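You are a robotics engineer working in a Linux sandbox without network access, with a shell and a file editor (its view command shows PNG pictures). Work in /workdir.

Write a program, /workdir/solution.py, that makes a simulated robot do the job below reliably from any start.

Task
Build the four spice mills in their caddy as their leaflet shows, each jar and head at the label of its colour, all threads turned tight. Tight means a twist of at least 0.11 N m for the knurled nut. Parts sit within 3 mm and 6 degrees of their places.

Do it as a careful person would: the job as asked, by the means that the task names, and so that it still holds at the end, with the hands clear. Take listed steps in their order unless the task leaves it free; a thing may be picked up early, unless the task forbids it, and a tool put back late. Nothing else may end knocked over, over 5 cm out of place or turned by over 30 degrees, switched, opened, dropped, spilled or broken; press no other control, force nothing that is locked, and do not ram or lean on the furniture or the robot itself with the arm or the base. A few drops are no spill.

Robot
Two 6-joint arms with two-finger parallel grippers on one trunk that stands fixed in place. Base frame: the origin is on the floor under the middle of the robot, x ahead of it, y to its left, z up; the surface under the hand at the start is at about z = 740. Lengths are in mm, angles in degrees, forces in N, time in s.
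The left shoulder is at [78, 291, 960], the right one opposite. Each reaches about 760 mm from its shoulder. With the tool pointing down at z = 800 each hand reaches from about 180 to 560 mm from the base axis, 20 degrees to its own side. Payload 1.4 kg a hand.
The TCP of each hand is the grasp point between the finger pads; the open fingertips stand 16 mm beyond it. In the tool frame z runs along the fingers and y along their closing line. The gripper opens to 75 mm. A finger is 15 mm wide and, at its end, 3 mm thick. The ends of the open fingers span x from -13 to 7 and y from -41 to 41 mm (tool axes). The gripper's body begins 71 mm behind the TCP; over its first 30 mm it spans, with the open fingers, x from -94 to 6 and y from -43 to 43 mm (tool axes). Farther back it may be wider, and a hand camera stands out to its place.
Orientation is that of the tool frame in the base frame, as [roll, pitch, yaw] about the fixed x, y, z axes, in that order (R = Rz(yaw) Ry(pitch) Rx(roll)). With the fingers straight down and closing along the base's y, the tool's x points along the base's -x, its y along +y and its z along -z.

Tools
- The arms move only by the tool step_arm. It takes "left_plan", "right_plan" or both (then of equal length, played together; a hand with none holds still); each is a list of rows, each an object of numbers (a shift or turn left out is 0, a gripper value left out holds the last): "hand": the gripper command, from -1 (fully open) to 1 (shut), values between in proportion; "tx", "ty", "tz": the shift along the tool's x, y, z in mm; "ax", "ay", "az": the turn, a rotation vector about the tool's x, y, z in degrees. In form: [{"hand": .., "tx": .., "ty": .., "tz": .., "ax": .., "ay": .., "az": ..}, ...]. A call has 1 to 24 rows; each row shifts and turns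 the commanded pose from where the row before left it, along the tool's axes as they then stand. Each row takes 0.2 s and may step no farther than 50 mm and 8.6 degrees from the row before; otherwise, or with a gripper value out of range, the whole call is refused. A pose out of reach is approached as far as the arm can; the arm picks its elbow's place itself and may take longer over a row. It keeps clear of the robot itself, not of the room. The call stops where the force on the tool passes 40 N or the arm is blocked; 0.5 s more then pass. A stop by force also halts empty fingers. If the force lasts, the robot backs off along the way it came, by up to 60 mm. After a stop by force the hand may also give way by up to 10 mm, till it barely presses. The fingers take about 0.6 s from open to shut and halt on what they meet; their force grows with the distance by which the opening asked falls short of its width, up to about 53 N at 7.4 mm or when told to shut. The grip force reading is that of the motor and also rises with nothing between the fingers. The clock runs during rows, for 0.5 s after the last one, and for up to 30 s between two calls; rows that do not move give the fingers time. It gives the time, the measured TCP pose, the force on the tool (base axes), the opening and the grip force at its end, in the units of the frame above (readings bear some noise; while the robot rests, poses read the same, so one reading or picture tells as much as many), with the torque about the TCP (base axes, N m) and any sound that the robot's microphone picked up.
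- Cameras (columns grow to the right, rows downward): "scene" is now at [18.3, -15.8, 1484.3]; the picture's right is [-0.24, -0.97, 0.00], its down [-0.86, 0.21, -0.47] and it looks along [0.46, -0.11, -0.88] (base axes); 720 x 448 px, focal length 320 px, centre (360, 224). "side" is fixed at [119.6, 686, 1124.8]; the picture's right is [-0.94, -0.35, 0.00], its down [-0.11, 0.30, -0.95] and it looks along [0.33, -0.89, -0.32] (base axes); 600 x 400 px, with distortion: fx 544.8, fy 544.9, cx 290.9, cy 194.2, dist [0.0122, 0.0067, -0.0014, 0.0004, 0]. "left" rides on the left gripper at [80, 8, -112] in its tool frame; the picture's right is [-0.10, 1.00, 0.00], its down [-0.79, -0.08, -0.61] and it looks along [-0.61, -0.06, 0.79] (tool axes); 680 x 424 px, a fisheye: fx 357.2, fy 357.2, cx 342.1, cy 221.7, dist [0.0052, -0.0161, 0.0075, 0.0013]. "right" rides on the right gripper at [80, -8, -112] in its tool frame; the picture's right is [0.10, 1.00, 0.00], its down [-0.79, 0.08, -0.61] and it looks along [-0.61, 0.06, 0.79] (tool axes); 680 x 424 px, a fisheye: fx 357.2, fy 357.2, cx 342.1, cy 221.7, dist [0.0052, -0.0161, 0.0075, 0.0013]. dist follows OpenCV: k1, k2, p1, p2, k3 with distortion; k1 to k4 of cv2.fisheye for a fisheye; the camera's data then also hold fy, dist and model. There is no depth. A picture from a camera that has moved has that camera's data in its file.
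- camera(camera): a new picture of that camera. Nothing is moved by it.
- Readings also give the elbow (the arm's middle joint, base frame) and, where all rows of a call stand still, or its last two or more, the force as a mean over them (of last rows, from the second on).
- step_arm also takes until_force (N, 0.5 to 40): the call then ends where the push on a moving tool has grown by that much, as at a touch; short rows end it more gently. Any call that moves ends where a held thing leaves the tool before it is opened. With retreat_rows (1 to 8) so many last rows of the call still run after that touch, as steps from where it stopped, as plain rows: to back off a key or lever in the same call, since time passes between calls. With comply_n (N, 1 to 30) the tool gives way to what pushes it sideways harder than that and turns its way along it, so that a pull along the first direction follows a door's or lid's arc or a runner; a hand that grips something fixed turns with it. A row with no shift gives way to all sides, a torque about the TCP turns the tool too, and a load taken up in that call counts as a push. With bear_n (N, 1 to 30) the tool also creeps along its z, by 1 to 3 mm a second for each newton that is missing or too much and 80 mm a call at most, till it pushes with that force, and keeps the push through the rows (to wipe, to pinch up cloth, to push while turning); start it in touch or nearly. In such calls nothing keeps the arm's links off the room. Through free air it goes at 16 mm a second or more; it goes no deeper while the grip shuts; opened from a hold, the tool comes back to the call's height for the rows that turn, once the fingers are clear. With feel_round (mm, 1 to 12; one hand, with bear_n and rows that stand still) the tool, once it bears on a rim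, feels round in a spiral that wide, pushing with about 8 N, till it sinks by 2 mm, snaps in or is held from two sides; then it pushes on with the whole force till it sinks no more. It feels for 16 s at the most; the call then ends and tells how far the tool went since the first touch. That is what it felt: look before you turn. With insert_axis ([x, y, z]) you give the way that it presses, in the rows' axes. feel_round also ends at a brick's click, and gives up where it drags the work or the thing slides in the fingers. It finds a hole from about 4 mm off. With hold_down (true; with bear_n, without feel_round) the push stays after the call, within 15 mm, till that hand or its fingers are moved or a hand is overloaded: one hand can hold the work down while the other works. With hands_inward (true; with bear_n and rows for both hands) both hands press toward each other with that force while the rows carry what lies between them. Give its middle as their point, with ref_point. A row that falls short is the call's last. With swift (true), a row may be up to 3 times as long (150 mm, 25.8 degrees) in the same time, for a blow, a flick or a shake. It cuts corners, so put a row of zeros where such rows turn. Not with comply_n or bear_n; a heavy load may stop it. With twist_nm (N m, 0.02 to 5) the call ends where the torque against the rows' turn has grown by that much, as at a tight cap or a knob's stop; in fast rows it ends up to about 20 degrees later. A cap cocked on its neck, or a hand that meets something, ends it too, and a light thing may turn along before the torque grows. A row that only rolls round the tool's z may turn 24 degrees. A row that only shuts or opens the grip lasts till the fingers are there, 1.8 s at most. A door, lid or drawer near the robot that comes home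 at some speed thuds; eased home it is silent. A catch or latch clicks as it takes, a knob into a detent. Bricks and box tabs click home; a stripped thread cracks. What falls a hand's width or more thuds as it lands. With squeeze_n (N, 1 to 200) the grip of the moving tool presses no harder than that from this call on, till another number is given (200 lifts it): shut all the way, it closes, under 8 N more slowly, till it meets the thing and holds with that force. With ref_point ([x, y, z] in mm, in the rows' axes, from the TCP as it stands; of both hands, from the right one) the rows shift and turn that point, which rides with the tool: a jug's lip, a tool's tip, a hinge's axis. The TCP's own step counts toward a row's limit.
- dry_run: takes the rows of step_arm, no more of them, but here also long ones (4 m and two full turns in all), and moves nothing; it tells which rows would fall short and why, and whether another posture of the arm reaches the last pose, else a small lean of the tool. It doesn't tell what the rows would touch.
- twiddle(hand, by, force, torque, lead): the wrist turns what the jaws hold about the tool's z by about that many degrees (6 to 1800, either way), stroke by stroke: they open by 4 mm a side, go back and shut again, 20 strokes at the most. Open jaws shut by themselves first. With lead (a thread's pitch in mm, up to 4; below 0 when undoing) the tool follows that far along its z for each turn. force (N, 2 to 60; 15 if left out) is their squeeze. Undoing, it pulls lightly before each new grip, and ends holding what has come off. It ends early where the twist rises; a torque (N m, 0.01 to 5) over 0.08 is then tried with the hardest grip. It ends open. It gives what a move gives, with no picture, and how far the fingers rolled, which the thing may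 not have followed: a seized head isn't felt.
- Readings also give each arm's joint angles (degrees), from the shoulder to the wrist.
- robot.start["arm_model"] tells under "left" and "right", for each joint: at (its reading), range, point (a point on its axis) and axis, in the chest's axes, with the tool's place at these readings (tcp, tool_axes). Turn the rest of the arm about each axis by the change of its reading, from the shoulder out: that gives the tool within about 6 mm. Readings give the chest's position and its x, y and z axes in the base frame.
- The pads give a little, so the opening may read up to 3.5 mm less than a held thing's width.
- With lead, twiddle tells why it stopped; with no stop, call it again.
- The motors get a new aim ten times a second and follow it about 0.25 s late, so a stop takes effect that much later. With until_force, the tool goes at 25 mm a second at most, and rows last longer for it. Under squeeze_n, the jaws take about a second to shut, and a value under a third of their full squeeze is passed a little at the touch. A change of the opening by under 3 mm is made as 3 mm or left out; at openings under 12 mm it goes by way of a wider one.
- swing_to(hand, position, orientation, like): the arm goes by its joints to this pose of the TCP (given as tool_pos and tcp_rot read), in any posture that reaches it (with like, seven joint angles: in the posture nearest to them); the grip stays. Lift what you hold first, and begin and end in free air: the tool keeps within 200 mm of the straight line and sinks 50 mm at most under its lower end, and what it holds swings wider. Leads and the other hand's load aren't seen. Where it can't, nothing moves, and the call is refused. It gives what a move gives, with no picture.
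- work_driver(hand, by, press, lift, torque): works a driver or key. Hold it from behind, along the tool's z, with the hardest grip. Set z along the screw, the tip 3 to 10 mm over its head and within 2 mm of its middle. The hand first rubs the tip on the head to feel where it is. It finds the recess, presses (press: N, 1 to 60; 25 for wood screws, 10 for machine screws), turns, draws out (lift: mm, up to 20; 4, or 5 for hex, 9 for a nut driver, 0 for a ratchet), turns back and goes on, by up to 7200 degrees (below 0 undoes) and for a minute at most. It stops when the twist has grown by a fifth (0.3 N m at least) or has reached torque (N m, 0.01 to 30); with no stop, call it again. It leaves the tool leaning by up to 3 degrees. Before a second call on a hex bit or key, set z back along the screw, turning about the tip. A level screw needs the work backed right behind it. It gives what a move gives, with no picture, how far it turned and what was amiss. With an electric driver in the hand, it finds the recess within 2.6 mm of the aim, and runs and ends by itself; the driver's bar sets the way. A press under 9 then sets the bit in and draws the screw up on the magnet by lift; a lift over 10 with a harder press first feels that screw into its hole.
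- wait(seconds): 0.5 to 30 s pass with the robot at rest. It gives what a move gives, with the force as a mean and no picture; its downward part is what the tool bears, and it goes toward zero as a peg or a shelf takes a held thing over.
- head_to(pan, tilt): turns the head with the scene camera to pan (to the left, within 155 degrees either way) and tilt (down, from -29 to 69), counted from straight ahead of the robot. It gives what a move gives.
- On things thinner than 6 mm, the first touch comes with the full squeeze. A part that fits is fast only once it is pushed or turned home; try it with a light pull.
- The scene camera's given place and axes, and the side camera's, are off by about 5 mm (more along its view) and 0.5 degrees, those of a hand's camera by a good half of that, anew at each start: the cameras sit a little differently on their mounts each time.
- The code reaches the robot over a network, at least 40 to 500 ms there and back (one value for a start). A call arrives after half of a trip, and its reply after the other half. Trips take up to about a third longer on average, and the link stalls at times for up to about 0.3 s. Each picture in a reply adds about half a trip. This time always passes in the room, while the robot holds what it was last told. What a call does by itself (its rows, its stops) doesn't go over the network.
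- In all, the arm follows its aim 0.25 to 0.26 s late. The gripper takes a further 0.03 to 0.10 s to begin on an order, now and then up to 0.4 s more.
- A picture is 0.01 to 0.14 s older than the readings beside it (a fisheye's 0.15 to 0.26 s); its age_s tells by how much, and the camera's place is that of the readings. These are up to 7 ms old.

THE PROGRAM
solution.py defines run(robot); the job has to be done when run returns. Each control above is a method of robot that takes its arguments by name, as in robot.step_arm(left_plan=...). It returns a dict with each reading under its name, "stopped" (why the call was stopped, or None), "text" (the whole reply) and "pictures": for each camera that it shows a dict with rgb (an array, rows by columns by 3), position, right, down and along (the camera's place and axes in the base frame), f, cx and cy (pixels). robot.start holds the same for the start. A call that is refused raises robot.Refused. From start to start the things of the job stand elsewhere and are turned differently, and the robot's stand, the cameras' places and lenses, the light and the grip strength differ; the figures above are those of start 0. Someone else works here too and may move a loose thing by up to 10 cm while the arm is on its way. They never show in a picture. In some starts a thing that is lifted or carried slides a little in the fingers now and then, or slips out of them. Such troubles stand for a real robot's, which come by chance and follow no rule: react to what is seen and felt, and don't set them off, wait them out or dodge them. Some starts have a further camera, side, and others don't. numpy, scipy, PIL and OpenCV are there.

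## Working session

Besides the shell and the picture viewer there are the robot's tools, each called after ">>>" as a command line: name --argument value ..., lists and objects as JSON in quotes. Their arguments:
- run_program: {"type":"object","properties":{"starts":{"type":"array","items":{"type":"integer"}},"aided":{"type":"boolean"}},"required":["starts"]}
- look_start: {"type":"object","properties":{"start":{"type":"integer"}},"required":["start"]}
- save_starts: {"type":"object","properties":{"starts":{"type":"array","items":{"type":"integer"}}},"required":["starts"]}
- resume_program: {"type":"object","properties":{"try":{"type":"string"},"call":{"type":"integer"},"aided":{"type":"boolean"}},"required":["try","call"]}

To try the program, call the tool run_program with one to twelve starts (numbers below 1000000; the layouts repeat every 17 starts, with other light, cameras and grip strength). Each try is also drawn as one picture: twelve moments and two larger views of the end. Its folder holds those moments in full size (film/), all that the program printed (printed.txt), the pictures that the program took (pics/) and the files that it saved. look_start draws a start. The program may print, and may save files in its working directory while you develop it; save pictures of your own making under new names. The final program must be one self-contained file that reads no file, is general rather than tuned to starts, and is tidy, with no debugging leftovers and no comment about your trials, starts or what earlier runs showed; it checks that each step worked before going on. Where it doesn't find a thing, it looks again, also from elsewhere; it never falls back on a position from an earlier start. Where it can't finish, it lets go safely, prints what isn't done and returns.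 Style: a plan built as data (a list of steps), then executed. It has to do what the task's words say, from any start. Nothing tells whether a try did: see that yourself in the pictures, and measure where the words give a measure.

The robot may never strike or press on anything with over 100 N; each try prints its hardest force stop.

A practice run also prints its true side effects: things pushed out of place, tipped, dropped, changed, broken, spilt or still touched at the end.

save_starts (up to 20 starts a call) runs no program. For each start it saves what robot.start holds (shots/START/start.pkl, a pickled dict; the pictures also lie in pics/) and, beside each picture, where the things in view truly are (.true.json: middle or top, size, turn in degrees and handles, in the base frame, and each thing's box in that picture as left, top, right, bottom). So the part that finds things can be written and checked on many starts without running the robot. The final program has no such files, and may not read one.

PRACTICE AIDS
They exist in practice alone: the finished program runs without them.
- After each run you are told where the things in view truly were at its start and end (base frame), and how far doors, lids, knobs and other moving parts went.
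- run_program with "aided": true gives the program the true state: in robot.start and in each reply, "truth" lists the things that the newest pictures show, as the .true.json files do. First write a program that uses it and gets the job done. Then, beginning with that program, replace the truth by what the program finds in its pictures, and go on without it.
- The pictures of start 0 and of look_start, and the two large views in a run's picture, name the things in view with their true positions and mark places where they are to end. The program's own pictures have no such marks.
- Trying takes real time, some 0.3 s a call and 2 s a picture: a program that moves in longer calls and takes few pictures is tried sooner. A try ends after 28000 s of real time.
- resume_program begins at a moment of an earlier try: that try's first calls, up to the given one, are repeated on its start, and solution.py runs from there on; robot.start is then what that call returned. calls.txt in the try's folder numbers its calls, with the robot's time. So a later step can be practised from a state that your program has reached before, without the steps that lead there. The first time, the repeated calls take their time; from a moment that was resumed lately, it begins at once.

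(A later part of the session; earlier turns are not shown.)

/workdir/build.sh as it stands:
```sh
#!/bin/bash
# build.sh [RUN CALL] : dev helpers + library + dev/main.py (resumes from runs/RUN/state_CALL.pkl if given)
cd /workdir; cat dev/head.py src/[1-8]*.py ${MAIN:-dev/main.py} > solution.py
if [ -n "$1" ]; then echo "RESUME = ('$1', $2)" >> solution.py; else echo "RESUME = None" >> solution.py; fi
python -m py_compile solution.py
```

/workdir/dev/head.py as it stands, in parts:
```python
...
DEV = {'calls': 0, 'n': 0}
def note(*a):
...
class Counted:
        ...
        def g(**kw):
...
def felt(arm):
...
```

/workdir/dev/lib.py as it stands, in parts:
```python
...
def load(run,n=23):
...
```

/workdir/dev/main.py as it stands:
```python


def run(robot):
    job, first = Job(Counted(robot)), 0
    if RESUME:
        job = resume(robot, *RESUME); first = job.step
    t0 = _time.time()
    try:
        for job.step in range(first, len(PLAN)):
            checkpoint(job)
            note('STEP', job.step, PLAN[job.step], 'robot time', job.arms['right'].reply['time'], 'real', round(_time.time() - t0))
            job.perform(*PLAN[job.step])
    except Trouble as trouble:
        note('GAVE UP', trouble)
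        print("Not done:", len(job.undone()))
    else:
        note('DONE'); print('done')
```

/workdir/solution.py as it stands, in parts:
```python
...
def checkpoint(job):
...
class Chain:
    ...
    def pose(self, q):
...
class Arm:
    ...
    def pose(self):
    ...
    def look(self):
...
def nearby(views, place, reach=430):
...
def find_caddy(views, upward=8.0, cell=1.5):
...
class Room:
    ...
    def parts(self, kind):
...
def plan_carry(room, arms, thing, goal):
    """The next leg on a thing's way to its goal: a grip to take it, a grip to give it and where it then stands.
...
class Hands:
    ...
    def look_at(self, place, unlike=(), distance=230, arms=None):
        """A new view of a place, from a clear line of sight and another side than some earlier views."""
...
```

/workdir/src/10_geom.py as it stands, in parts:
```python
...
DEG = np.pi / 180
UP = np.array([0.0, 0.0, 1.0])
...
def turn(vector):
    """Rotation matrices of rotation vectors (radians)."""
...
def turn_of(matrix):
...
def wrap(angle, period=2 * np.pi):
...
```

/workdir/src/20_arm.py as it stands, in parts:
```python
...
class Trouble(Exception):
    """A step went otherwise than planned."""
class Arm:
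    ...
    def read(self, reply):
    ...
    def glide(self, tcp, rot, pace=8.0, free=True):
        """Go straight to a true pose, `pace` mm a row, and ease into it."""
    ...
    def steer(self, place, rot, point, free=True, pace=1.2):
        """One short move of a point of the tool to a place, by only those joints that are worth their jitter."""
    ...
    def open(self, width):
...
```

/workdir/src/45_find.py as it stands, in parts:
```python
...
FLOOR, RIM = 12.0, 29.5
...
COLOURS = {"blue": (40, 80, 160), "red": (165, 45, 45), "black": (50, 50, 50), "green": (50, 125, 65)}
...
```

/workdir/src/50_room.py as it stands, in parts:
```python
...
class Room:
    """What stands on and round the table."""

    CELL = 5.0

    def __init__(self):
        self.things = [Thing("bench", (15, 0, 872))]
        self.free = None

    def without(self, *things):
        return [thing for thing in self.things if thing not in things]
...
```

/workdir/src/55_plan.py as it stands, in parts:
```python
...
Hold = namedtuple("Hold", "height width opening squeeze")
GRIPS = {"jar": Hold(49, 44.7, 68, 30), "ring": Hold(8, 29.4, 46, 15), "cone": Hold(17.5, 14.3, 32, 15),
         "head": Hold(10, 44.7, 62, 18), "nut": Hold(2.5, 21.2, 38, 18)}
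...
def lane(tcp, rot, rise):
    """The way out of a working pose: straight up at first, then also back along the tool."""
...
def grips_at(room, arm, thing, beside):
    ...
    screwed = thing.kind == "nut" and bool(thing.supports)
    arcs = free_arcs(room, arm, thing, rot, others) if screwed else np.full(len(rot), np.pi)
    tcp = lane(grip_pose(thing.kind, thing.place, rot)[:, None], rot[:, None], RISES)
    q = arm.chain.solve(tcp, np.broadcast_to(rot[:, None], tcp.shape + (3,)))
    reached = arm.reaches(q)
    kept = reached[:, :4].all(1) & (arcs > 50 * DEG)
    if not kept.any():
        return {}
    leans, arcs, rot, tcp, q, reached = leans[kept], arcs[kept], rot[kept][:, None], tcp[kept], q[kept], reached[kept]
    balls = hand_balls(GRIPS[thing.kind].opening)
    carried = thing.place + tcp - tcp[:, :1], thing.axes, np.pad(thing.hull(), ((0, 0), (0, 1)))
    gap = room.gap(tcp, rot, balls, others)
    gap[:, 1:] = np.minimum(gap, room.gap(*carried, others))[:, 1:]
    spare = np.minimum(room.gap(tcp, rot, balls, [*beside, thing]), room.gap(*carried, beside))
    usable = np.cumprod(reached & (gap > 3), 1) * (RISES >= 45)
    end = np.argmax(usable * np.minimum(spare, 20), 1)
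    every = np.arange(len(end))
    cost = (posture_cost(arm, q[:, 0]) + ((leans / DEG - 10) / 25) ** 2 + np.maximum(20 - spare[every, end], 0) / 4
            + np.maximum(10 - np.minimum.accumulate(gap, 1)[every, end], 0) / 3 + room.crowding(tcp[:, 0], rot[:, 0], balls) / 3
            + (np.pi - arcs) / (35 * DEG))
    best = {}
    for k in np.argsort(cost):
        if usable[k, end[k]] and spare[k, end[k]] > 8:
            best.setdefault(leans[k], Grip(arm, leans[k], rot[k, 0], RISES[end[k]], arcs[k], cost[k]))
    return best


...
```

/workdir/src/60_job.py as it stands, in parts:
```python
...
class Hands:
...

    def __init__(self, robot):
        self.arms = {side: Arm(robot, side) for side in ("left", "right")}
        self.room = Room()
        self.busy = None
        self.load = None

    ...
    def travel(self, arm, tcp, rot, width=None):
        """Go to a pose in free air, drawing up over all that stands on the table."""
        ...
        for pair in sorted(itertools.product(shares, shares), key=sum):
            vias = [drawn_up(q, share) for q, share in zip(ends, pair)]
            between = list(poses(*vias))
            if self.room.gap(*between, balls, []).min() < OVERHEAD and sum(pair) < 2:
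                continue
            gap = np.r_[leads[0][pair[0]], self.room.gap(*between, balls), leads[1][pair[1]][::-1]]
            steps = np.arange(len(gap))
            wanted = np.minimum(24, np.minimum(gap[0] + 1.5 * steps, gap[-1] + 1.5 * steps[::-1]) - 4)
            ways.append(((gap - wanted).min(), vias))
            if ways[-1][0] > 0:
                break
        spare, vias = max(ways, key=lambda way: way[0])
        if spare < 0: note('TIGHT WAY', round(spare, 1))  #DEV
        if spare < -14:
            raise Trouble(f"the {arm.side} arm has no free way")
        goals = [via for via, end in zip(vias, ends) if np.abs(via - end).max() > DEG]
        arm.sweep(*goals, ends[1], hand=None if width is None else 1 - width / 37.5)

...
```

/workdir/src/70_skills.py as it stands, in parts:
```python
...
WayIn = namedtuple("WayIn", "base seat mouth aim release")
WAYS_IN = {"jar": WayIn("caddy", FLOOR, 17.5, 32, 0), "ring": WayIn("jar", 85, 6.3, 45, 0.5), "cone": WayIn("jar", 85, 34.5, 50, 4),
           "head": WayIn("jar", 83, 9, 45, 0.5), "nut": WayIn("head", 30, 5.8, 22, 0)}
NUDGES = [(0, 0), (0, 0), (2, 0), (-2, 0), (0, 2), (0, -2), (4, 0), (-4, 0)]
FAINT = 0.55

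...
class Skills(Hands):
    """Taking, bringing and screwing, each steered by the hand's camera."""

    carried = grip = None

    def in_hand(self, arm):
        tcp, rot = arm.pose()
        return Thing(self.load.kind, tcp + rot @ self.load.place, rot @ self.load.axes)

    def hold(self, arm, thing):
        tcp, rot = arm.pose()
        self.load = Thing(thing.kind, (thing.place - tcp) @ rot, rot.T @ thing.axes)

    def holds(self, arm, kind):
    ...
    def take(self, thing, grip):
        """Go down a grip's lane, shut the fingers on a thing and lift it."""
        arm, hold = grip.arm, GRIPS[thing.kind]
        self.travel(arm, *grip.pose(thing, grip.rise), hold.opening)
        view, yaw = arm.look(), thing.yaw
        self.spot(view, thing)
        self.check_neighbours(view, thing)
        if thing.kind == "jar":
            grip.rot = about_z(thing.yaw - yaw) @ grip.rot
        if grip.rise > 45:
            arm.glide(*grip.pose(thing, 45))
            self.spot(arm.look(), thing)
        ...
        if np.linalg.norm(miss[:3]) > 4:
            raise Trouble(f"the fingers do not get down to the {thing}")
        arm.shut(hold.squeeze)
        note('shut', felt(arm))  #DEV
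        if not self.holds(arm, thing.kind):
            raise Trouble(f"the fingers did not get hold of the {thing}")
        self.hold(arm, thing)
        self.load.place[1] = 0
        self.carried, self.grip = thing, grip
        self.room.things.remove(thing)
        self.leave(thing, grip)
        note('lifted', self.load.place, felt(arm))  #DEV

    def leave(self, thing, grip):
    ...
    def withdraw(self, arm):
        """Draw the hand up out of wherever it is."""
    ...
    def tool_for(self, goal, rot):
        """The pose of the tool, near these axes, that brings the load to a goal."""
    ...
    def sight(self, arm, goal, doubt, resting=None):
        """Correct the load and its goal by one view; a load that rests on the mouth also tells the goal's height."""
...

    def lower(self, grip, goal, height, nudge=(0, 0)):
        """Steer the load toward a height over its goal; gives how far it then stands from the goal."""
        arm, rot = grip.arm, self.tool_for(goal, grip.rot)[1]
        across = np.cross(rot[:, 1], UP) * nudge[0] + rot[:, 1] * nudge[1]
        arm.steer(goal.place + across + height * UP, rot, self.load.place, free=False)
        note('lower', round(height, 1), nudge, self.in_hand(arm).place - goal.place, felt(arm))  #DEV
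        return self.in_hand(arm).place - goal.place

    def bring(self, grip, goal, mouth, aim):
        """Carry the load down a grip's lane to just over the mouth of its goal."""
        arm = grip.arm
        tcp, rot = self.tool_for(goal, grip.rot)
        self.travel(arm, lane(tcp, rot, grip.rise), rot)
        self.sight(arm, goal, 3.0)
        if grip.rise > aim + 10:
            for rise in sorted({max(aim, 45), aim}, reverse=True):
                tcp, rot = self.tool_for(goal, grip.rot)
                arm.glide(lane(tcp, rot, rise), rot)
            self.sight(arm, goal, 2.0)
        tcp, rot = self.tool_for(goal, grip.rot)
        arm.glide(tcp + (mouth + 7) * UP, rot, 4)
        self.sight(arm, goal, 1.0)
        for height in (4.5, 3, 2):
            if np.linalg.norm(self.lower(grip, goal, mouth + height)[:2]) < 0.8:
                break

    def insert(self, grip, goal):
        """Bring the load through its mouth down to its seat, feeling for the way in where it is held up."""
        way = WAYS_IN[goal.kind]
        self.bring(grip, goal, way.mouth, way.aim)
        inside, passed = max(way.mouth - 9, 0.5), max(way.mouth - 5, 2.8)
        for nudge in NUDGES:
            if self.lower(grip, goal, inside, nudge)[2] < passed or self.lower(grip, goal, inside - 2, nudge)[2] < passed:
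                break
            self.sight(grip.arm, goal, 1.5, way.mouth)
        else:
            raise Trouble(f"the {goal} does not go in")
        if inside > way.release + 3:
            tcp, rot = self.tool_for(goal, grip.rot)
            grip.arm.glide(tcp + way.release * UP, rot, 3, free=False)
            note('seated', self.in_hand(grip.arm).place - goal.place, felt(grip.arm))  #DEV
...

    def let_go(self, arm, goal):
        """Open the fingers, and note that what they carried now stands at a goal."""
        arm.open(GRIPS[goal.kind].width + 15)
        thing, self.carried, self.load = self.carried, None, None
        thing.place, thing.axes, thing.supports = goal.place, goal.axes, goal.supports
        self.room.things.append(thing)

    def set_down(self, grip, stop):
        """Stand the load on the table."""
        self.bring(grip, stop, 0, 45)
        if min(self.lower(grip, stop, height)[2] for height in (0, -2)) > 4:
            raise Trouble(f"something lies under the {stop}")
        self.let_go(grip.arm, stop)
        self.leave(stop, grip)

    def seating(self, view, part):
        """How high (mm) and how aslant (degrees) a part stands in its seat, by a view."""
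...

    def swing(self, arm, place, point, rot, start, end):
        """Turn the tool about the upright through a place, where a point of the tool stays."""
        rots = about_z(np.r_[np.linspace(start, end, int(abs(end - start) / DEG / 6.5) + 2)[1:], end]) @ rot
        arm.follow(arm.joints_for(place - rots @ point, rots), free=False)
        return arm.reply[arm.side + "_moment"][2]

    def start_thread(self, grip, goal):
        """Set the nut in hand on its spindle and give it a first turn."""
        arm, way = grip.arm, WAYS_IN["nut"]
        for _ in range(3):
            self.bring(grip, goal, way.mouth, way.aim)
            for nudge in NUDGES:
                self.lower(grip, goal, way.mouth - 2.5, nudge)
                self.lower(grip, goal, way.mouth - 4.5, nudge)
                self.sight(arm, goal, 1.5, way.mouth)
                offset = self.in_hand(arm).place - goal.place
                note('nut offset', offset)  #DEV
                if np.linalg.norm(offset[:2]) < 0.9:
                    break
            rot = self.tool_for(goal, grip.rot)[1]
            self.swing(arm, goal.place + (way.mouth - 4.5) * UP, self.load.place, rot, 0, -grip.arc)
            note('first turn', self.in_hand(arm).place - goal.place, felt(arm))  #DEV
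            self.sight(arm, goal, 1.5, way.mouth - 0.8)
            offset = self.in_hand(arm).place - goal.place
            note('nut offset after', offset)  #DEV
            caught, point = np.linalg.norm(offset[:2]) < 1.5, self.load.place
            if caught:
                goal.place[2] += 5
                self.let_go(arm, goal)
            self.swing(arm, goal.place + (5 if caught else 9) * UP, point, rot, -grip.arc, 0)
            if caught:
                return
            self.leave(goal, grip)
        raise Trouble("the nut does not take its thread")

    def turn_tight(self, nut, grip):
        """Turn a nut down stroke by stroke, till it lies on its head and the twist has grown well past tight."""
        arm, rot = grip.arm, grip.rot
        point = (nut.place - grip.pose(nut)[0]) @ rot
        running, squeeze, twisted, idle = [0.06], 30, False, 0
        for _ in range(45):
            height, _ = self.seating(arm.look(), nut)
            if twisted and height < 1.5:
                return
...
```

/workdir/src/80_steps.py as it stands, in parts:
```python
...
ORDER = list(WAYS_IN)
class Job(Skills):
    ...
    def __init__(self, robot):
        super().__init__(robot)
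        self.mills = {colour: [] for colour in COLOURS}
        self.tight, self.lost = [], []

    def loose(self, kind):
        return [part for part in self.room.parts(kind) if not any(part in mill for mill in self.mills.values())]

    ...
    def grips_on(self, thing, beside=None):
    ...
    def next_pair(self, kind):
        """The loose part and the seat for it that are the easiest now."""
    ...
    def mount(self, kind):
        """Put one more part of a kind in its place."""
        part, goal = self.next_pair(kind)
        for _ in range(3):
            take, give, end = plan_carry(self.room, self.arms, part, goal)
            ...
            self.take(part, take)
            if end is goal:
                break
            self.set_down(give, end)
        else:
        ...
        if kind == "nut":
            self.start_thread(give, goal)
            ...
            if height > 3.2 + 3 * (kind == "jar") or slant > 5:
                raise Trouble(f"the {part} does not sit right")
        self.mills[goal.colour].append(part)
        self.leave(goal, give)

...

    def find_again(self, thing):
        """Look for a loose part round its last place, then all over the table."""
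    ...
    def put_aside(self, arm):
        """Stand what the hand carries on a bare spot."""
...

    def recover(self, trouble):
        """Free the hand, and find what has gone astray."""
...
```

```bash
cd /workdir && for d in runs/011_* runs/020_*; do echo $d $(stat -c '%w' $d/log.txt | cut -c12-19) $(stat -c '%y' $d/log.txt | cut -c12-19); done; grep -n "STEP\|TROUBLE\|CARRY" runs/020_start0/log.txt | cut -c1-170 | sed -n 8,70p
```

```text
runs/011_start0 14:38:11 14:41:33
runs/011_start1 14:37:51 14:41:20
runs/011_start10 14:37:50 14:41:23
runs/011_start11 14:38:02 14:41:40
runs/011_start13 14:38:14 14:41:39
runs/011_start14 14:37:31 14:39:20
runs/011_start16 14:37:25 14:43:09
runs/011_start2 14:38:17 14:41:21
runs/011_start3 14:37:17 14:42:13
runs/011_start5 14:37:12 14:40:53
runs/011_start6 14:37:13 14:38:55
runs/011_start7 14:37:46 14:42:35
runs/020_start0 16:45:09 17:00:16
runs/020_start1 16:45:09 16:54:13
97:[172] STEP 4 ('mount', 'jar') robot time 368.8 real 312
98:[172] CARRY red jar [428.25  60.25 740.  ] to red right lean 15 [(29, 65.0, 0.1), (0, 65.0, 0.1)] 180 
132:[211] STEP 5 ('clear_way',) robot time 446.5 real 370
133:[211] STEP 6 ('mount', 'jar') robot time 446.5 real 385
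134:[211] CARRY blue jar [290.75 120.5  740.  ] to blue right lean 5 [(17, 65.0, 0.3), (0, 65.0, 0.1)] 180 
157:[241] STEP 7 ('clear_way',) robot time 510.1 real 422
158:[241] STEP 8 ('mount', 'jar') robot time 510.1 real 436
159:[241] CARRY black jar [474.75 154.75 740.  ] to black left lean 10 [(6, 65.0, 0.1), (-30, 65.0, 0.0)] 180 [380.  40. 740.]
175:[265] CARRY black jar [380.  40. 740.] to black right lean 5 [(60, 65.0, 0.1), (0, 65.0, 0.4)] 180 
196:[295] STEP 9 ('mount', 'ring') robot time 623.9 real 512
197:[295] CARRY ring [304.75 -74.75 740.  ] to green right lean 10 [(45, 45.0, 0.0), (0, 65.0, 0.0)] 180 
203:[302] TROUBLE the fingers do not get down to the ring
204:[304] CARRY ring [306.23 -72.64 740.  ] to blue right lean 10 [(45, 45.0, 0.0), (30, 65.0, 0.0)] 180 
221:[326] STEP 10 ('mount', 'ring') robot time 691.7 real 564
222:[326] CARRY ring [ 354.  -200.5  740. ] to red right lean 10 [(38, 45.0, 0.0), (22, 65.0, 0.0)] 180 
239:[348] STEP 11 ('mount', 'ring') robot time 734.5 real 597
240:[348] CARRY ring [ 280.75 -205.25  740.  ] to green right lean 10 [(45, 65.0, 0.1), (0, 65.0, 0.0)] 180 
260:[374] STEP 12 ('mount', 'ring') robot time 779.2 real 629
261:[374] CARRY ring [ 338.75 -328.75  740.  ] to black right lean 10 [(45, 45.0, 0.3), (15, 65.0, 0.0)] 180 
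280:[398] STEP 13 ('mount', 'cone') robot time 819.5 real 657
281:[398] CARRY cone [ 332.5  -263.25  740.  ] to black right lean 10 [(7, 45.0, 0.0), (15, 65.0, 0.0)] 180 
300:[419] TROUBLE the black cone sticks on its way in
306:[429] CARRY cone [360.   0. 740.] to black right lean 10 [(45, 45.0, 0.0), (15, 65.0, 0.0)] 180 
324:[450] STEP 14 ('mount', 'cone') robot time 942.1 real 774
325:[450] CARRY cone [ 371.   -154.75  740.  ] to red right lean 15 [(15, 45.0, 0.1), (22, 65.0, 0.0)] 180 
343:[471] STEP 15 ('mount', 'cone') robot time 982.7 real 810
344:[471] CARRY cone [375.75 -94.75 740.  ] to green right lean 15 [(22, 45.0, 0.1), (0, 65.0, 0.0)] 180 
362:[493] STEP 16 ('mount', 'cone') robot time 1021.7 real 845
363:[493] CARRY cone [369. 158. 740.] to blue right lean 20 [(53, 45.0, 0.4), (30, 65.0, 0.2)] 180 
368:[500] TROUBLE the fingers do not get down to the cone
369:[502] CARRY cone [368.69 158.7  740.  ] to blue right lean 20 [(53, 45.0, 0.4), (30, 65.0, 0.2)] 180 
374:[509] TROUBLE the fingers do not get down to the cone
375:[511] CARRY cone [368.   158.13 740.  ] to blue right lean 20 [(53, 45.0, 0.3), (30, 65.0, 0.2)] 180 
380:[518] TROUBLE the fingers do not get down to the cone
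381:[520] CARRY cone [368.21 158.2  740.  ] to blue right lean 20 [(53, 45.0, 0.3), (30, 65.0, 0.2)] 180 
386:[527] TROUBLE the fingers do not get down to the cone
387:[529] CARRY cone [368.09 157.8  740.  ] to blue right lean 20 [(53, 45.0, 0.3), (30, 65.0, 0.2)] 180 
392:[536] TROUBLE the fingers do not get down to the cone
393:[538] CARRY cone [367.58 157.07 740.  ] to blue right lean 20 [(53, 45.0, 0.3), (30, 65.0, 0.2)] 180 
398:[545] TROUBLE the fingers do not get down to the cone
```

```bash
cd /workdir && awk '/STEP 9 /,0' runs/020_start0/log.txt | cut -c1-150 | grep -v "neighb" | sed -n 1,22p; echo ...; awk '/STEP 13 /,0' runs/020_start0/log.txt | cut -c1-150 | grep -v "neighb" | sed -n 1,50p
```

```text
[295] STEP 9 ('mount', 'ring') robot time 623.9 real 512
[295] CARRY ring [304.75 -74.75 740.  ] to green right lean 10 [(45, 45.0, 0.0), (0, 65.0, 0.0)] 180 
[295] TIGHT WAY -1.4
[297] spot ring [ 2.49  0.69 -0.  ] 0.0 1.8
[299] spot ring [-1.    1.41 -0.  ] 0.0 1.48
[302] take miss [-3.28 -1.05 -2.47 -0.96  0.88  0.49] F[ 2.9  0.6 -0.9] Mz0.01 w45.8 g0.0 
[302] TROUBLE the fingers do not get down to the ring
[304] CARRY ring [306.23 -72.64 740.  ] to blue right lean 10 [(45, 45.0, 0.0), (30, 65.0, 0.0)] 180 
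[306] spot ring [-0.13 -0.57 -0.  ] 0.0 1.69
[308] spot ring [-0.09  0.36 -0.  ] 0.0 1.43
[311] take miss [-0.26 -1.76 -0.04 -0.34  0.81  0.15] F[ 2.2  1.2 -0.9] Mz-0.02 w45.8 g0.1 
[312] shut F[ 1.   0.4 -0.2] Mz-0.01 w29.4 g8.7 
[313] lifted [ 4.46  0.   26.1 ] F[-0.4  0.6 -2.4] Mz-0.05 w29.4 g9.5 
[315] load ring [-0.27  0.39 -0.24] [ 0.01 -1.19 -0.  ] 1.27 29.4
[315] spot blue jar [ 0.1  0.5 -0. ] -0.2 1.28
[317] load ring [ 0.01  0.14 -0.14] [-0.   -0.52  0.  ] 1.36 29.4
[317] spot blue jar [ 0.85 -0.01 -0.  ] -0.1 1.13
[319] load ring [ 0.11  0.03 -0.18] [-0.04  0.07  0.  ] 1.57 29.4
[319] spot blue jar [-0.33  0.22 -0.  ] -0.0 1.18
[320] lower 10.8 (0, 0) [ 0.47 -0.64 11.5 ] F[-1.4 -0.8  1. ] Mz-0.05 w29.4 g8.9 
[321] lower 0.5 (0, 0) [ 0.21  0.48 -0.32] F[-0.5  0.1  0.2] Mz0.03 w29.4 g9.5 
[324] spot blue jar [ 0.34 -1.21 -0.  ] 0.2 1.26
...
[398] STEP 13 ('mount', 'cone') robot time 819.5 real 657
[398] CARRY cone [ 332.5  -263.25  740.  ] to black right lean 10 [(7, 45.0, 0.0), (15, 65.0, 0.0)] 180 
[400] spot cone [ 1.24 -0.71 -0.  ] 0.0 1.37
[402] spot cone [-0.42  1.16 -0.  ] 0.0 1.65
[405] take miss [-2.25 -0.06 -2.72 -0.09  0.82  0.87] F[ 1.9 -0.8 -0.4] Mz0.03 w33.0 g0.1 
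[406] shut F[2.1 0.5 1.2] Mz0.04 w14.1 g10.6 
[407] lifted [ 7.36  0.   37.03] F[ 0.3  0.3 -2.5] Mz-0.02 w14.1 g11.1 
[409] load cone [ 0.    0.45 -0.13] [ 0.06  0.42 -0.  ] 1.23 14.1
[409] spot black jar [ 0.01  0.37 -0.  ] -0.2 0.86
[411] load cone [-0.18  0.17 -0.04] [-0.01 -0.43  0.  ] 1.17 14.1
[411] spot black jar [ 0.85 -0.22 -0.  ] 0.2 0.93
[413] load cone [-0.03 -0.03 -0.01] [-0.04 -0.22  0.  ] 1.15 14.1
[413] spot black jar [-0.13  0.27 -0.  ] 0.1 0.86
[414] lower 39.0 (0, 0) [ 1.16  0.56 39.61] F[-1.8 -0.3 -0.2] Mz-0.01 w14.1 g10.9 
[415] lower 37.5 (0, 0) [ 1.06  0.36 38.21] F[0.1 0.3 0.8] Mz-0.01 w14.1 g10.5 
[416] lower 36.5 (0, 0) [-0.17 -0.1  36.89] F[-0.6 -0.6  0.5] Mz-0.05 w14.1 g11.1 
[417] lower 25.5 (0, 0) [11.84  2.06 29.89] F[1.6 1.2 3.8] Mz0.0 w13.9 g10.6 
[418] lower 23.5 (0, 0) [ 4.52  1.99 25.77] F[3.1 0.2 5.2] Mz0.02 w13.9 g10.6 
[419] seated [13.06  3.78 22.28] F[ 0.  -0.4 10.4] Mz-0.05 w13.9 g10.3 
[419] TROUBLE the black cone sticks on its way in
[422] load cone [11.85  0.18 -8.17] [-0.01 34.45 -0.  ] 1.0 13.9
[424] load cone [ 0.14  0.   -0.05] [-0.02  0.93  0.  ] 1.03 13.9
[425] lower 4.5 (0, 0) [ 0.23 -0.53  4.4 ] F[0.4 0.  2.2] Mz-0.01 w13.9 g10.4 
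[426] lower 0 (0, 0) [1.08 0.64 1.52] F[-0.4  0.   2. ] Mz0.03 w13.9 g10.6 
[427] lower -2 (0, 0) [1.38 0.96 1.41] F[-0.6  0.1  2.6] Mz0.04 w13.9 g10.5 
[429] CARRY cone [360.   0. 740.] to black right lean 10 [(45, 45.0, 0.0), (15, 65.0, 0.0)] 180 
[431] spot cone [ 0.95 -1.44  0.  ] 0.0 1.37
[433] spot cone [-1.1   0.41  0.  ] 0.0 1.77
[434] take miss [-0.05 -0.24 -0.75 -0.34  0.24 -0.35] F[0.  0.2 1.5] Mz0.04 w31.9 g0.1 
[435] shut F[-1.2  1.   3.9] Mz0.03 w13.9 g13.7 
[436] lifted [ 2.91  0.   34.9 ] F[ 0.2  0.1 -2.1] Mz0.04 w13.9 g13.4 
[438] load cone [0.18 0.3  0.01] [0.16 0.16 0.  ] 1.45 13.9
[438] spot black jar [-0.64 -0.56 -0.  ] -0.2 0.91
[440] load cone [-0.02  0.2  -0.1 ] [ 0.02 -0.07  0.  ] 1.26 13.9
[440] spot black jar [ 0.33 -0.45 -0.  ] 0.3 0.95
[442] load cone [-0.03  0.04 -0.04] [ 0.01 -0.08  0.  ] 1.3 13.9
[442] spot black jar [-0.52  0.14 -0.  ] -0.2 0.84
[443] lower 39.0 (0, 0) [-0.23 -0.06 39.47] F[3.8 0.8 1. ] Mz-0.06 w13.9 g13.4 
[444] lower 25.5 (0, 0) [-0.59  0.09 25.25] F[-0.7  0.4  0.8] Mz-0.01 w13.9 g13.9 
[445] seated [-0.38 -0.39  4.13] F[ 4.4  1.  -0.7] Mz0.0 w13.9 g13.6 
[448] spot black jar [-0.    0.43 -0.  ] 0.2 0.81
[448] seating cone [-0.01 -0.03 -0.82] height -0.82 slant 1.5 score 0.65
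[450] STEP 14 ('mount', 'cone') robot time 942.1 real 774
[450] CARRY cone [ 371.   -154.75  740.  ] to red right lean 15 [(15, 45.0, 0.1), (22, 65.0, 0.0)] 180 
[452] spot cone [0.24 0.01 0.  ] 0.0 1.52
[454] spot cone [-0.3  -0.63 -0.  ] 0.0 1.59
[455] take miss [ 0.26  0.91  0.64 -0.23 -0.05  1.15] F[-0.5  0.4  1.5] Mz0.05 w32.8 g0.0 
[456] shut F[-0.5  0.1  3.4] Mz0.02 w14.1 g11.3 
[457] lifted [ 4.72  0.   34.22] F[ 0.   0.2 -2.2] Mz-0.02 w14.1 g11.9 
[459] load cone [ 0.04 -0.01 -0.12] [0.02 0.31 0.  ] 1.38 14.1
```

```bash
cd /workdir && python - <<'E'
import re
p='src/70_skills.py'; s=open(p).read()
s=s.replace('''WAYS_IN = {"jar": WayIn("caddy", FLOOR, 17.5, 32, 0),''','''WAYS_IN = {"jar": WayIn("caddy", FLOOR, 16, 32, 0),''')
s=s.replace('''NUDGES = [(0, 0), (0, 0), (2, 0), (-2, 0), (0, 2), (0, -2), (4, 0), (-4, 0)]
FAINT = 0.55''','''NUDGES = [(0, 0), (0, 0), (1.5, 0), (-1.5, 0), (0, 1.5), (0, -1.5), (3, 0), (-3, 0)]
FAINT = 0.5''')
a=s.index('    def lower(self'); b=s.index('    def let_go(')
s=s[:a]+'''    def lower(self, grip, goal, height, nudge=(0, 0)):
        """Steer the load toward a height over its goal; gives how far aside and how high it then stands."""
        arm, rot = grip.arm, self.tool_for(goal, grip.rot)[1]
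        aim = goal.place + np.cross(rot[:, 1], UP) * nudge[0] + rot[:, 1] * nudge[1]
        arm.steer(aim + height * UP, rot, self.load.place, free=False)
        offset = self.in_hand(arm).place - aim
        note('lower', round(height, 1), nudge, offset, felt(arm))  #DEV
        return np.linalg.norm(offset[:2]), offset[2]

    def bring(self, grip, goal, aim):
        """Carry the load down a grip's lane to a height from which its goal is seen well."""
        arm = grip.arm
        tcp, rot = self.tool_for(goal, grip.rot)
        self.travel(arm, lane(tcp, rot, grip.rise), rot)
        self.sight(arm, goal, 3.0)
        if grip.rise > aim + 10:
            for rise in sorted({max(aim, 45), aim}, reverse=True):
                tcp, rot = self.tool_for(goal, grip.rot)
                arm.glide(lane(tcp, rot, rise), rot)
            self.sight(arm, goal, 2.0)

    def home_in(self, grip, goal, mouth, nudge=(0, 0)):
        """Bring the load to just over the mouth of its goal, correcting its aim as it sinks."""
        tcp, rot = self.tool_for(goal, grip.rot)
        grip.arm.glide(tcp + (mouth + 7) * UP, rot, 4, free=False)
        self.sight(grip.arm, goal, 1.0)
        for height in (4.5, 3, 2):
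            if self.lower(grip, goal, mouth + height, nudge)[0] < 0.8:
                break

    def enters(self, grip, goal, nudge):
        """Come down gently on the mouth of a goal; tells whether the load went in."""
        mouth = WAYS_IN[goal.kind].mouth
        self.home_in(grip, goal, mouth, nudge)
        for depth in (5.5, 7.5):
            aside, height = self.lower(grip, goal, mouth - depth, nudge)
            if aside > 4 or height < max(mouth - 4.5, 2.8):
                return aside <= 4
        return False

    def insert(self, grip, goal):
        """Bring the load through its mouth down to its seat, aiming anew where it is held up."""
        way = WAYS_IN[goal.kind]
        self.bring(grip, goal, way.aim)
        if not any(self.enters(grip, goal, nudge) for nudge in NUDGES):
            raise Trouble(f"the {goal} does not go in")
        if self.in_hand(grip.arm).place[2] > goal.place[2] + way.release + 2.5:
            tcp, rot = self.tool_for(goal, grip.rot)
            grip.arm.glide(tcp + way.release * UP, rot, 3, free=False)
            note('seated', self.in_hand(grip.arm).place - goal.place, felt(grip.arm))  #DEV
            if self.in_hand(grip.arm).place[2] > goal.place[2] + way.release + 4:
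                raise Trouble(f"the {goal} sticks on its way in")

'''+s[b:]
s=s.replace('''        self.bring(grip, stop, 0, 45)
        if min(self.lower(grip, stop, height)[2] for height in (0, -2)) > 4:''','''        self.bring(grip, stop, 45)
        self.home_in(grip, stop, 0)
        if all(self.lower(grip, stop, height)[1] > 3 for height in (-1, -3)):''')
a=s.index('    def start_thread(self'); b=s.index('    def turn_tight(')
s=s[:a]+'''    def centred(self, grip, goal, resting):
        """How far (mm) the nut in hand, as it rests at a height on its spindle, is seen to stand aside."""
        self.sight(grip.arm, goal, 1.5, resting)
        offset = self.in_hand(grip.arm).place - goal.place
        note('nut offset', offset)  #DEV
        return np.linalg.norm(offset[:2])

    def start_thread(self, grip, goal):
        """Set the nut in hand on its spindle and give it a first turn."""
        arm, way = grip.arm, WAYS_IN["nut"]
        self.bring(grip, goal, way.aim)
        for _ in range(3):
            self.home_in(grip, goal, way.mouth)
            for nudge in NUDGES:
                self.lower(grip, goal, way.mouth - 2.5, nudge)
                self.lower(grip, goal, way.mouth - 4.5, nudge)
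                if self.centred(grip, goal, way.mouth) < 0.9:
                    break
            rot, point = self.tool_for(goal, grip.rot)[1], self.load.place
            self.threaded = goal
            self.swing(arm, goal.place + (way.mouth - 4.5) * UP, point, rot, 0, -grip.arc)
            note('first turn', self.in_hand(arm).place - goal.place, felt(arm))  #DEV
            if self.centred(grip, goal, way.mouth - 0.8) < 1.5:
                goal.place[2] += 5
                self.let_go(arm, goal)
                self.swing(arm, goal.place + 5 * UP, point, rot, -grip.arc, 0)
                return
            self.swing(arm, goal.place + way.mouth * UP, point, rot, -grip.arc, 0)
            self.threaded = None
        raise Trouble("the nut does not take its thread")

'''+s[b:]
s=s.replace("    carried = grip = None\n","    carried = grip = threaded = None\n")
s=s.replace('''        thing, self.carried, self.load = self.carried, None, None
''','''        thing = self.carried
        self.carried = self.load = self.threaded = None
''')
s=s.replace('''        self.room.things.append(thing)

    def set_down''','''        self.room.things.append(thing)
        if thing.supports:
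            self.mills[goal.colour].append(thing)

    def set_down''')
s=s.replace('''        arm, hold = grip.arm, GRIPS[thing.kind]
        self.travel(''','''        arm, hold, self.grip = grip.arm, GRIPS[thing.kind], grip
        self.travel(''')
s=s.replace("        self.carried, self.grip = thing, grip\n","        self.carried = thing\n")
s=s.replace('''        arm = grip.arm
        tcp, rot = self.tool_for(goal, grip.rot)
        self.travel(arm, lane(tcp, rot, grip.rise), rot)''','''        arm, self.grip = grip.arm, grip
        tcp, rot = self.tool_for(goal, grip.rot)
        self.travel(arm, lane(tcp, rot, grip.rise), rot)''')
s=s.replace('''    carried = grip = threaded = None
''','''    def __init__(self, robot):
        super().__init__(robot)
        self.mills = {colour: [] for colour in COLOURS}
        self.carried = self.grip = self.threaded = None
''')
open(p,'w').write(s)

p='src/55_plan.py'; s=open(p).read()
s=s.replace('"cone": Hold(17.5, 14.3, 32, 15)','"cone": Hold(17.5, 14.3, 32, 25)')
s=s.replace('''    leans, arcs, rot, tcp, q, reached = leans[kept], arcs[kept], rot[kept][:, None], tcp[kept], q[kept], reached[kept]
''','''    leans, arcs, rot, tcp, q, reached = leans[kept], arcs[kept], rot[kept][:, None], tcp[kept], q[kept], reached[kept]
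    sideways = np.abs(wrap(headings[kept] - thing.yaw)) > 45 * DEG
''')
s=s.replace('''            + (np.pi - arcs) / (35 * DEG))
''','''            + (np.pi - arcs) / (35 * DEG) + 5 * (sideways & (thing.kind == "jar") & bool(thing.supports)))
    for failed in room.failed:
        cost += 2 * (failed.arm is arm) * (np.linalg.norm(turn_of(rot[:, 0] @ failed.rot.T), axis=1) < 25 * DEG)
''')
open(p,'w').write(s)

p='src/50_room.py'; s=open(p).read()
s=s.replace('''    """What stands on and round the table."""''','''    """What stands on and round the table, and the grips that have failed there in the present step."""''')
s=s.replace('''        self.free = None
''','''        self.free = None
        self.failed = []
''')
open(p,'w').write(s)

p='src/60_job.py'; s=open(p).read()
s=s.replace("            ways.append(((gap - wanted).min(), vias))\n","            ways.append(((gap - wanted).min(), vias))\n            DEV.setdefault('gaps', {})[ways[-1][0]] = gap  #DEV\n")
s=s.replace("if spare < 0: note('TIGHT WAY', round(spare, 1))  #DEV","g = DEV.pop('gaps')[spare]; spare < 0 and note('TIGHT WAY', round(spare, 1), 'least', round(g.min(), 1), 'at', g.argmin(), 'of', len(g))  #DEV")
open(p,'w').write(s)

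p='src/80_steps.py'; s=open(p).read()
s=s.replace('''        self.mills = {colour: [] for colour in COLOURS}
''','')
s=s.replace('''                raise Trouble(f"the {part} does not sit right")
        self.mills[goal.colour].append(part)
''','''                raise Trouble(f"the {part} does not sit right")
''')
open(p,'w').write(s)
E
sed -n 55,100p src/80_steps.py
```

```text
                           + 10 * HOPELESS * (part.colour not in (None, goal.colour))
                           for goal, give in zip(goals, gives)] for part, take in zip(parts, takes)])
        row, column = min(zip(*linear_sum_assignment(costs)), key=lambda pair: costs[pair])
        return parts[row], goals[column]

    def mount(self, kind):
        """Put one more part of a kind in its place."""
        part, goal = self.next_pair(kind)
        for _ in range(3):
            take, give, end = plan_carry(self.room, self.arms, part, goal)
            note('CARRY', part, part.place, 'to', goal.colour, take.arm.side, 'lean', round(take.lean / DEG), [(round(np.arctan2(-g.rot[0, 1], g.rot[1, 1]) / DEG), g.rise, round(g.cost, 1)) for g in (take, give)], round(give.arc / DEG), '' if end is goal else end.place)  #DEV
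            self.take(part, take)
            if end is goal:
                break
            self.set_down(give, end)
        else:
            raise Trouble(f"no grip brings the {part} to its place")
        if kind == "nut":
            self.start_thread(give, goal)
        else:
            self.insert(give, goal)
            self.let_go(give.arm, goal)
            give.arm.glide(*give.pose(goal, 30))
            height, slant = self.seating(give.arm.look(), part)
            if height > 3.2 + 3 * (kind == "jar") or slant > 5:
                raise Trouble(f"the {part} does not sit right")
        self.leave(goal, give)

    def screw_on(self):
        """Put one more nut on and turn it tight."""
        def slack():
            return [mill[-1] for mill in self.mills.values() if len(mill) == len(ORDER) and mill[-1] not in self.tight]
        if not slack():
            self.mount("nut")
        nut = slack()[0]
        grip = min(self.grips_on(nut).values(), key=lambda grip: grip.cost, default=None)
        if grip is None:
            raise Trouble("no arm can turn the nut")
        note('TIGHTEN', grip.arm.side, 'lean', round(grip.lean / DEG), round(np.arctan2(-grip.rot[0, 1], grip.rot[1, 1]) / DEG), 'arc', round(grip.arc / DEG), round(grip.cost, 1))  #DEV
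        self.travel(grip.arm, *grip.pose(nut, grip.rise), GRIPS["nut"].opening)
        self.seating(grip.arm.look(), nut)
        for rise in (45, 4):
            grip.arm.glide(*grip.pose(nut, rise))
        self.turn_tight(nut, grip)
        self.tight.append(nut)
        self.leave(nut, grip)
```

```bash
cd /workdir && python - <<'E'
p='src/80_steps.py'; s=open(p).read()
a=s.index('    def mount(self'); b=s.index('    def find_again(')
s=s[:a]+'''    def fetch(self, part, goal):
        """Take a part in a grip that serves its goal, by way of the table if need be; gives the grip for the goal."""
        for _ in range(3):
            take, give, end = plan_carry(self.room, self.arms, part, goal)
            note('CARRY', part, part.place, 'to', goal.colour, take.arm.side, 'lean', round(take.lean / DEG), [(round(np.arctan2(-g.rot[0, 1], g.rot[1, 1]) / DEG), g.rise, round(g.cost, 1)) for g in (take, give)], round(give.arc / DEG), '' if end is goal else end.place)  #DEV
            self.take(part, take)
            if end is goal:
                return give
            self.set_down(give, end)
        raise Trouble(f"no grip brings the {part} to its place")

    def best_grip(self, thing):
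        grips = self.grips_on(thing).values()
        if not grips:
            raise Trouble(f"no arm gets at the {thing}")
        return min(grips, key=lambda grip: grip.cost)

    def mounted(self, kind):
        return [part for mill in self.mills.values() for part in mill if part.kind == kind]

    def mount(self, kind, count):
        """See to it that so many parts of a kind are in their places."""
        while len(self.mounted(kind)) < count:
            part, goal = self.next_pair(kind)
            give = self.fetch(part, goal)
            if kind == "nut":
                self.start_thread(give, goal)
            else:
                self.insert(give, goal)
                self.let_go(give.arm, goal)
            give.arm.glide(*give.pose(goal, 30))
            if not self.sits_right(give.arm.look(), part):
                raise Trouble(f"the {part} does not sit right")
            self.unchecked = None
            self.leave(goal, give)

    def tighten(self):
        """Turn tight the nuts that are on their spindles."""
        for nut in [nut for nut in self.mounted("nut") if nut not in self.tight]:
            grip = self.grip = self.best_grip(nut)
            note('TIGHTEN', grip.arm.side, 'lean', round(grip.lean / DEG), round(np.arctan2(-grip.rot[0, 1], grip.rot[1, 1]) / DEG), 'arc', round(grip.arc / DEG), round(grip.cost, 1))  #DEV
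            self.travel(grip.arm, *grip.pose(nut, grip.rise), GRIPS["nut"].opening)
            self.seating(grip.arm.look(), nut)
            for rise in (45, 4):
                grip.arm.glide(*grip.pose(nut, rise))
            self.turn_tight(nut, grip)
            self.tight.append(nut)
            self.leave(nut, grip)

'''+s[b:]
a=s.index('    def recover(self')
s=s[:a]+'''    def free_hand(self):
        """Let the working hand draw up, empty."""
        arm = self.busy
        if arm is None:
            return
        if self.carried and not self.holds(arm, self.carried.kind):
            self.carried.place = self.in_hand(arm).place
            self.lost.append(self.carried)
            self.carried = self.load = self.threaded = None
        if self.threaded:
            self.let_go(arm, self.threaded)
        elif not self.carried:
            arm.open(arm.width + 14)
        self.withdraw(arm)
        if self.carried:
            self.put_aside(arm)

    def examine(self, part):
        """Judge a part in its seat from other sides: leave it, take it off again or give it up as lost."""
        views, verdicts = [], []
        for _ in range(3):
            for view in self.look_at(part.place + 10 * UP, views, 200):
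                views.append(view)
                try:
                    verdicts.append(self.sits_right(view, part))
                except Missing:
                    pass
            if sum(verdicts) == 2:
                break
        note('examined', part, verdicts)  #DEV
        if 2 * sum(verdicts) <= len(verdicts):
            if verdicts:
                self.take(part, self.best_grip(part))
            else:
                self.room.things.remove(part)
                self.lost.append(part)
            for mill in self.mills.values():
                mill[:] = [other for other in mill if other is not part]
        self.unchecked = None

    def find_caddy_again(self):
        """Find where the caddy stands now, and move with it what it holds."""
        views = []
        for y in (-120, -40, 40, 120) * 2:
            place = self.caddy.place + self.caddy.axes @ [0, y, FLOOR]
            views += self.look_at(place, nearby(views, place, 350), 280)
        found = find_caddy(views, 0)
        note('caddy again', found.place - self.caddy.place, found.score)  #DEV
        if found.score < FAINT:
            raise Trouble("the caddy was not found")
        rot = found.axes @ self.caddy.axes.T
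        for thing in [part for mill in self.mills.values() for part in mill] + [self.caddy]:
            thing.place, thing.axes = found.place + rot @ (thing.place - self.caddy.place), rot @ thing.axes

    def recover(self, trouble):
        """Free the hand, and find what has gone astray."""
        if self.grip:
            self.room.failed.append(self.grip)
        missing = trouble.thing if isinstance(trouble, Missing) else None
        if missing in self.room.things and missing.kind in ORDER and missing in self.loose(missing.kind):
            self.room.things.remove(missing)
            self.lost.append(missing)
        self.free_hand()
        if missing is self.caddy:
            self.find_caddy_again()
        if missing in self.mounted("nut") and missing not in self.tight:
            self.unchecked = missing
        if self.unchecked:
            self.examine(self.unchecked)
            self.free_hand()
        while self.lost:
            self.find_again(self.lost[0])
            self.lost.pop(0)

    def perform(self, action, *details):
        """Do one step, and try again from a safe state when it goes wrong."""
        trouble, self.room.failed = None, []
        for _ in range(7):
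            try:
                if trouble:
                    self.recover(trouble)
                getattr(self, action)(*details)
                return
            except Trouble as new:
                trouble = new
                print(f"{action}: {trouble}")
                note('TROUBLE', trouble)  #DEV
                checkpoint(self); DEV.get('halt') and 1 / 0  #DEV
        raise trouble

    def give_up(self):
        """Put down what is in hand and draw back, as far as that can be done."""
        for action in (self.free_hand, self.park):
            try:
                action()
            except Trouble as trouble:
                print(trouble)

    def undone(self):
        missing = [f"the {colour} mill's {kind}" for colour, mill in self.mills.items() for kind in ORDER[len(mill):]]
        return missing + [f"tightening the {nut.supports[1].colour} mill's nut" for nut in self.mounted("nut") if nut not in self.tight]


MILLS = (1, 2, 3, 4)
PLAN = ([("survey",)]
        + [step for count in MILLS for step in (("clear_way",), ("mount", "jar", count))]
        + [("mount", kind, count) for kind in ("ring", "cone", "head") for count in MILLS]
        + [step for count in MILLS for step in (("mount", "nut", count), ("tighten",))]
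        + [("park",)])
'''
s=s.replace('''        self.tight, self.lost = [], []
''','''        self.caddy, self.tight, self.lost = None, [], []
''')
s=s.replace('''        return [part for part in self.room.parts(kind) if not any(part in mill for mill in self.mills.values())]''','''        return [part for part in self.room.parts(kind) if part not in self.mounted(kind)]''')
s=s.replace("        if missing is self.caddy:","        if missing and missing is self.caddy:")
open(p,'w').write(s)
p='src/70_skills.py'; s=open(p).read()
s=s.replace("        self.carried = self.grip = self.threaded = None\n","        self.carried = self.grip = self.threaded = self.unchecked = None\n")
s=s.replace('''            self.mills[goal.colour].append(thing)
''','''            self.mills[goal.colour].append(thing)
            self.unchecked = thing
''')
s=s.replace('''    def swing(self''','''    def sits_right(self, view, part):
        height, slant = self.seating(view, part)
        return height < {"jar": 6.0, "nut": 7.5}.get(part.kind, 3.2) and slant < 5

    def swing(self''')
open(p,'w').write(s)
p='dev/main.py'; s=open(p).read()
s=s.replace("        print(\"Not done:\", len(job.undone()))","        job.give_up()\n        print(\"Not done:\", len(job.undone()))")
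s=s.replace("note('DONE'); print('done')","checkpoint(job); note('DONE', 'robot time', job.arms['right'].reply['time'], 'real', round(_time.time() - t0)); print('done')")
open(p,'w').write(s)
E
./build.sh && python -m pyflakes solution.py 2>/dev/null | head
```

```text
(no output)
```

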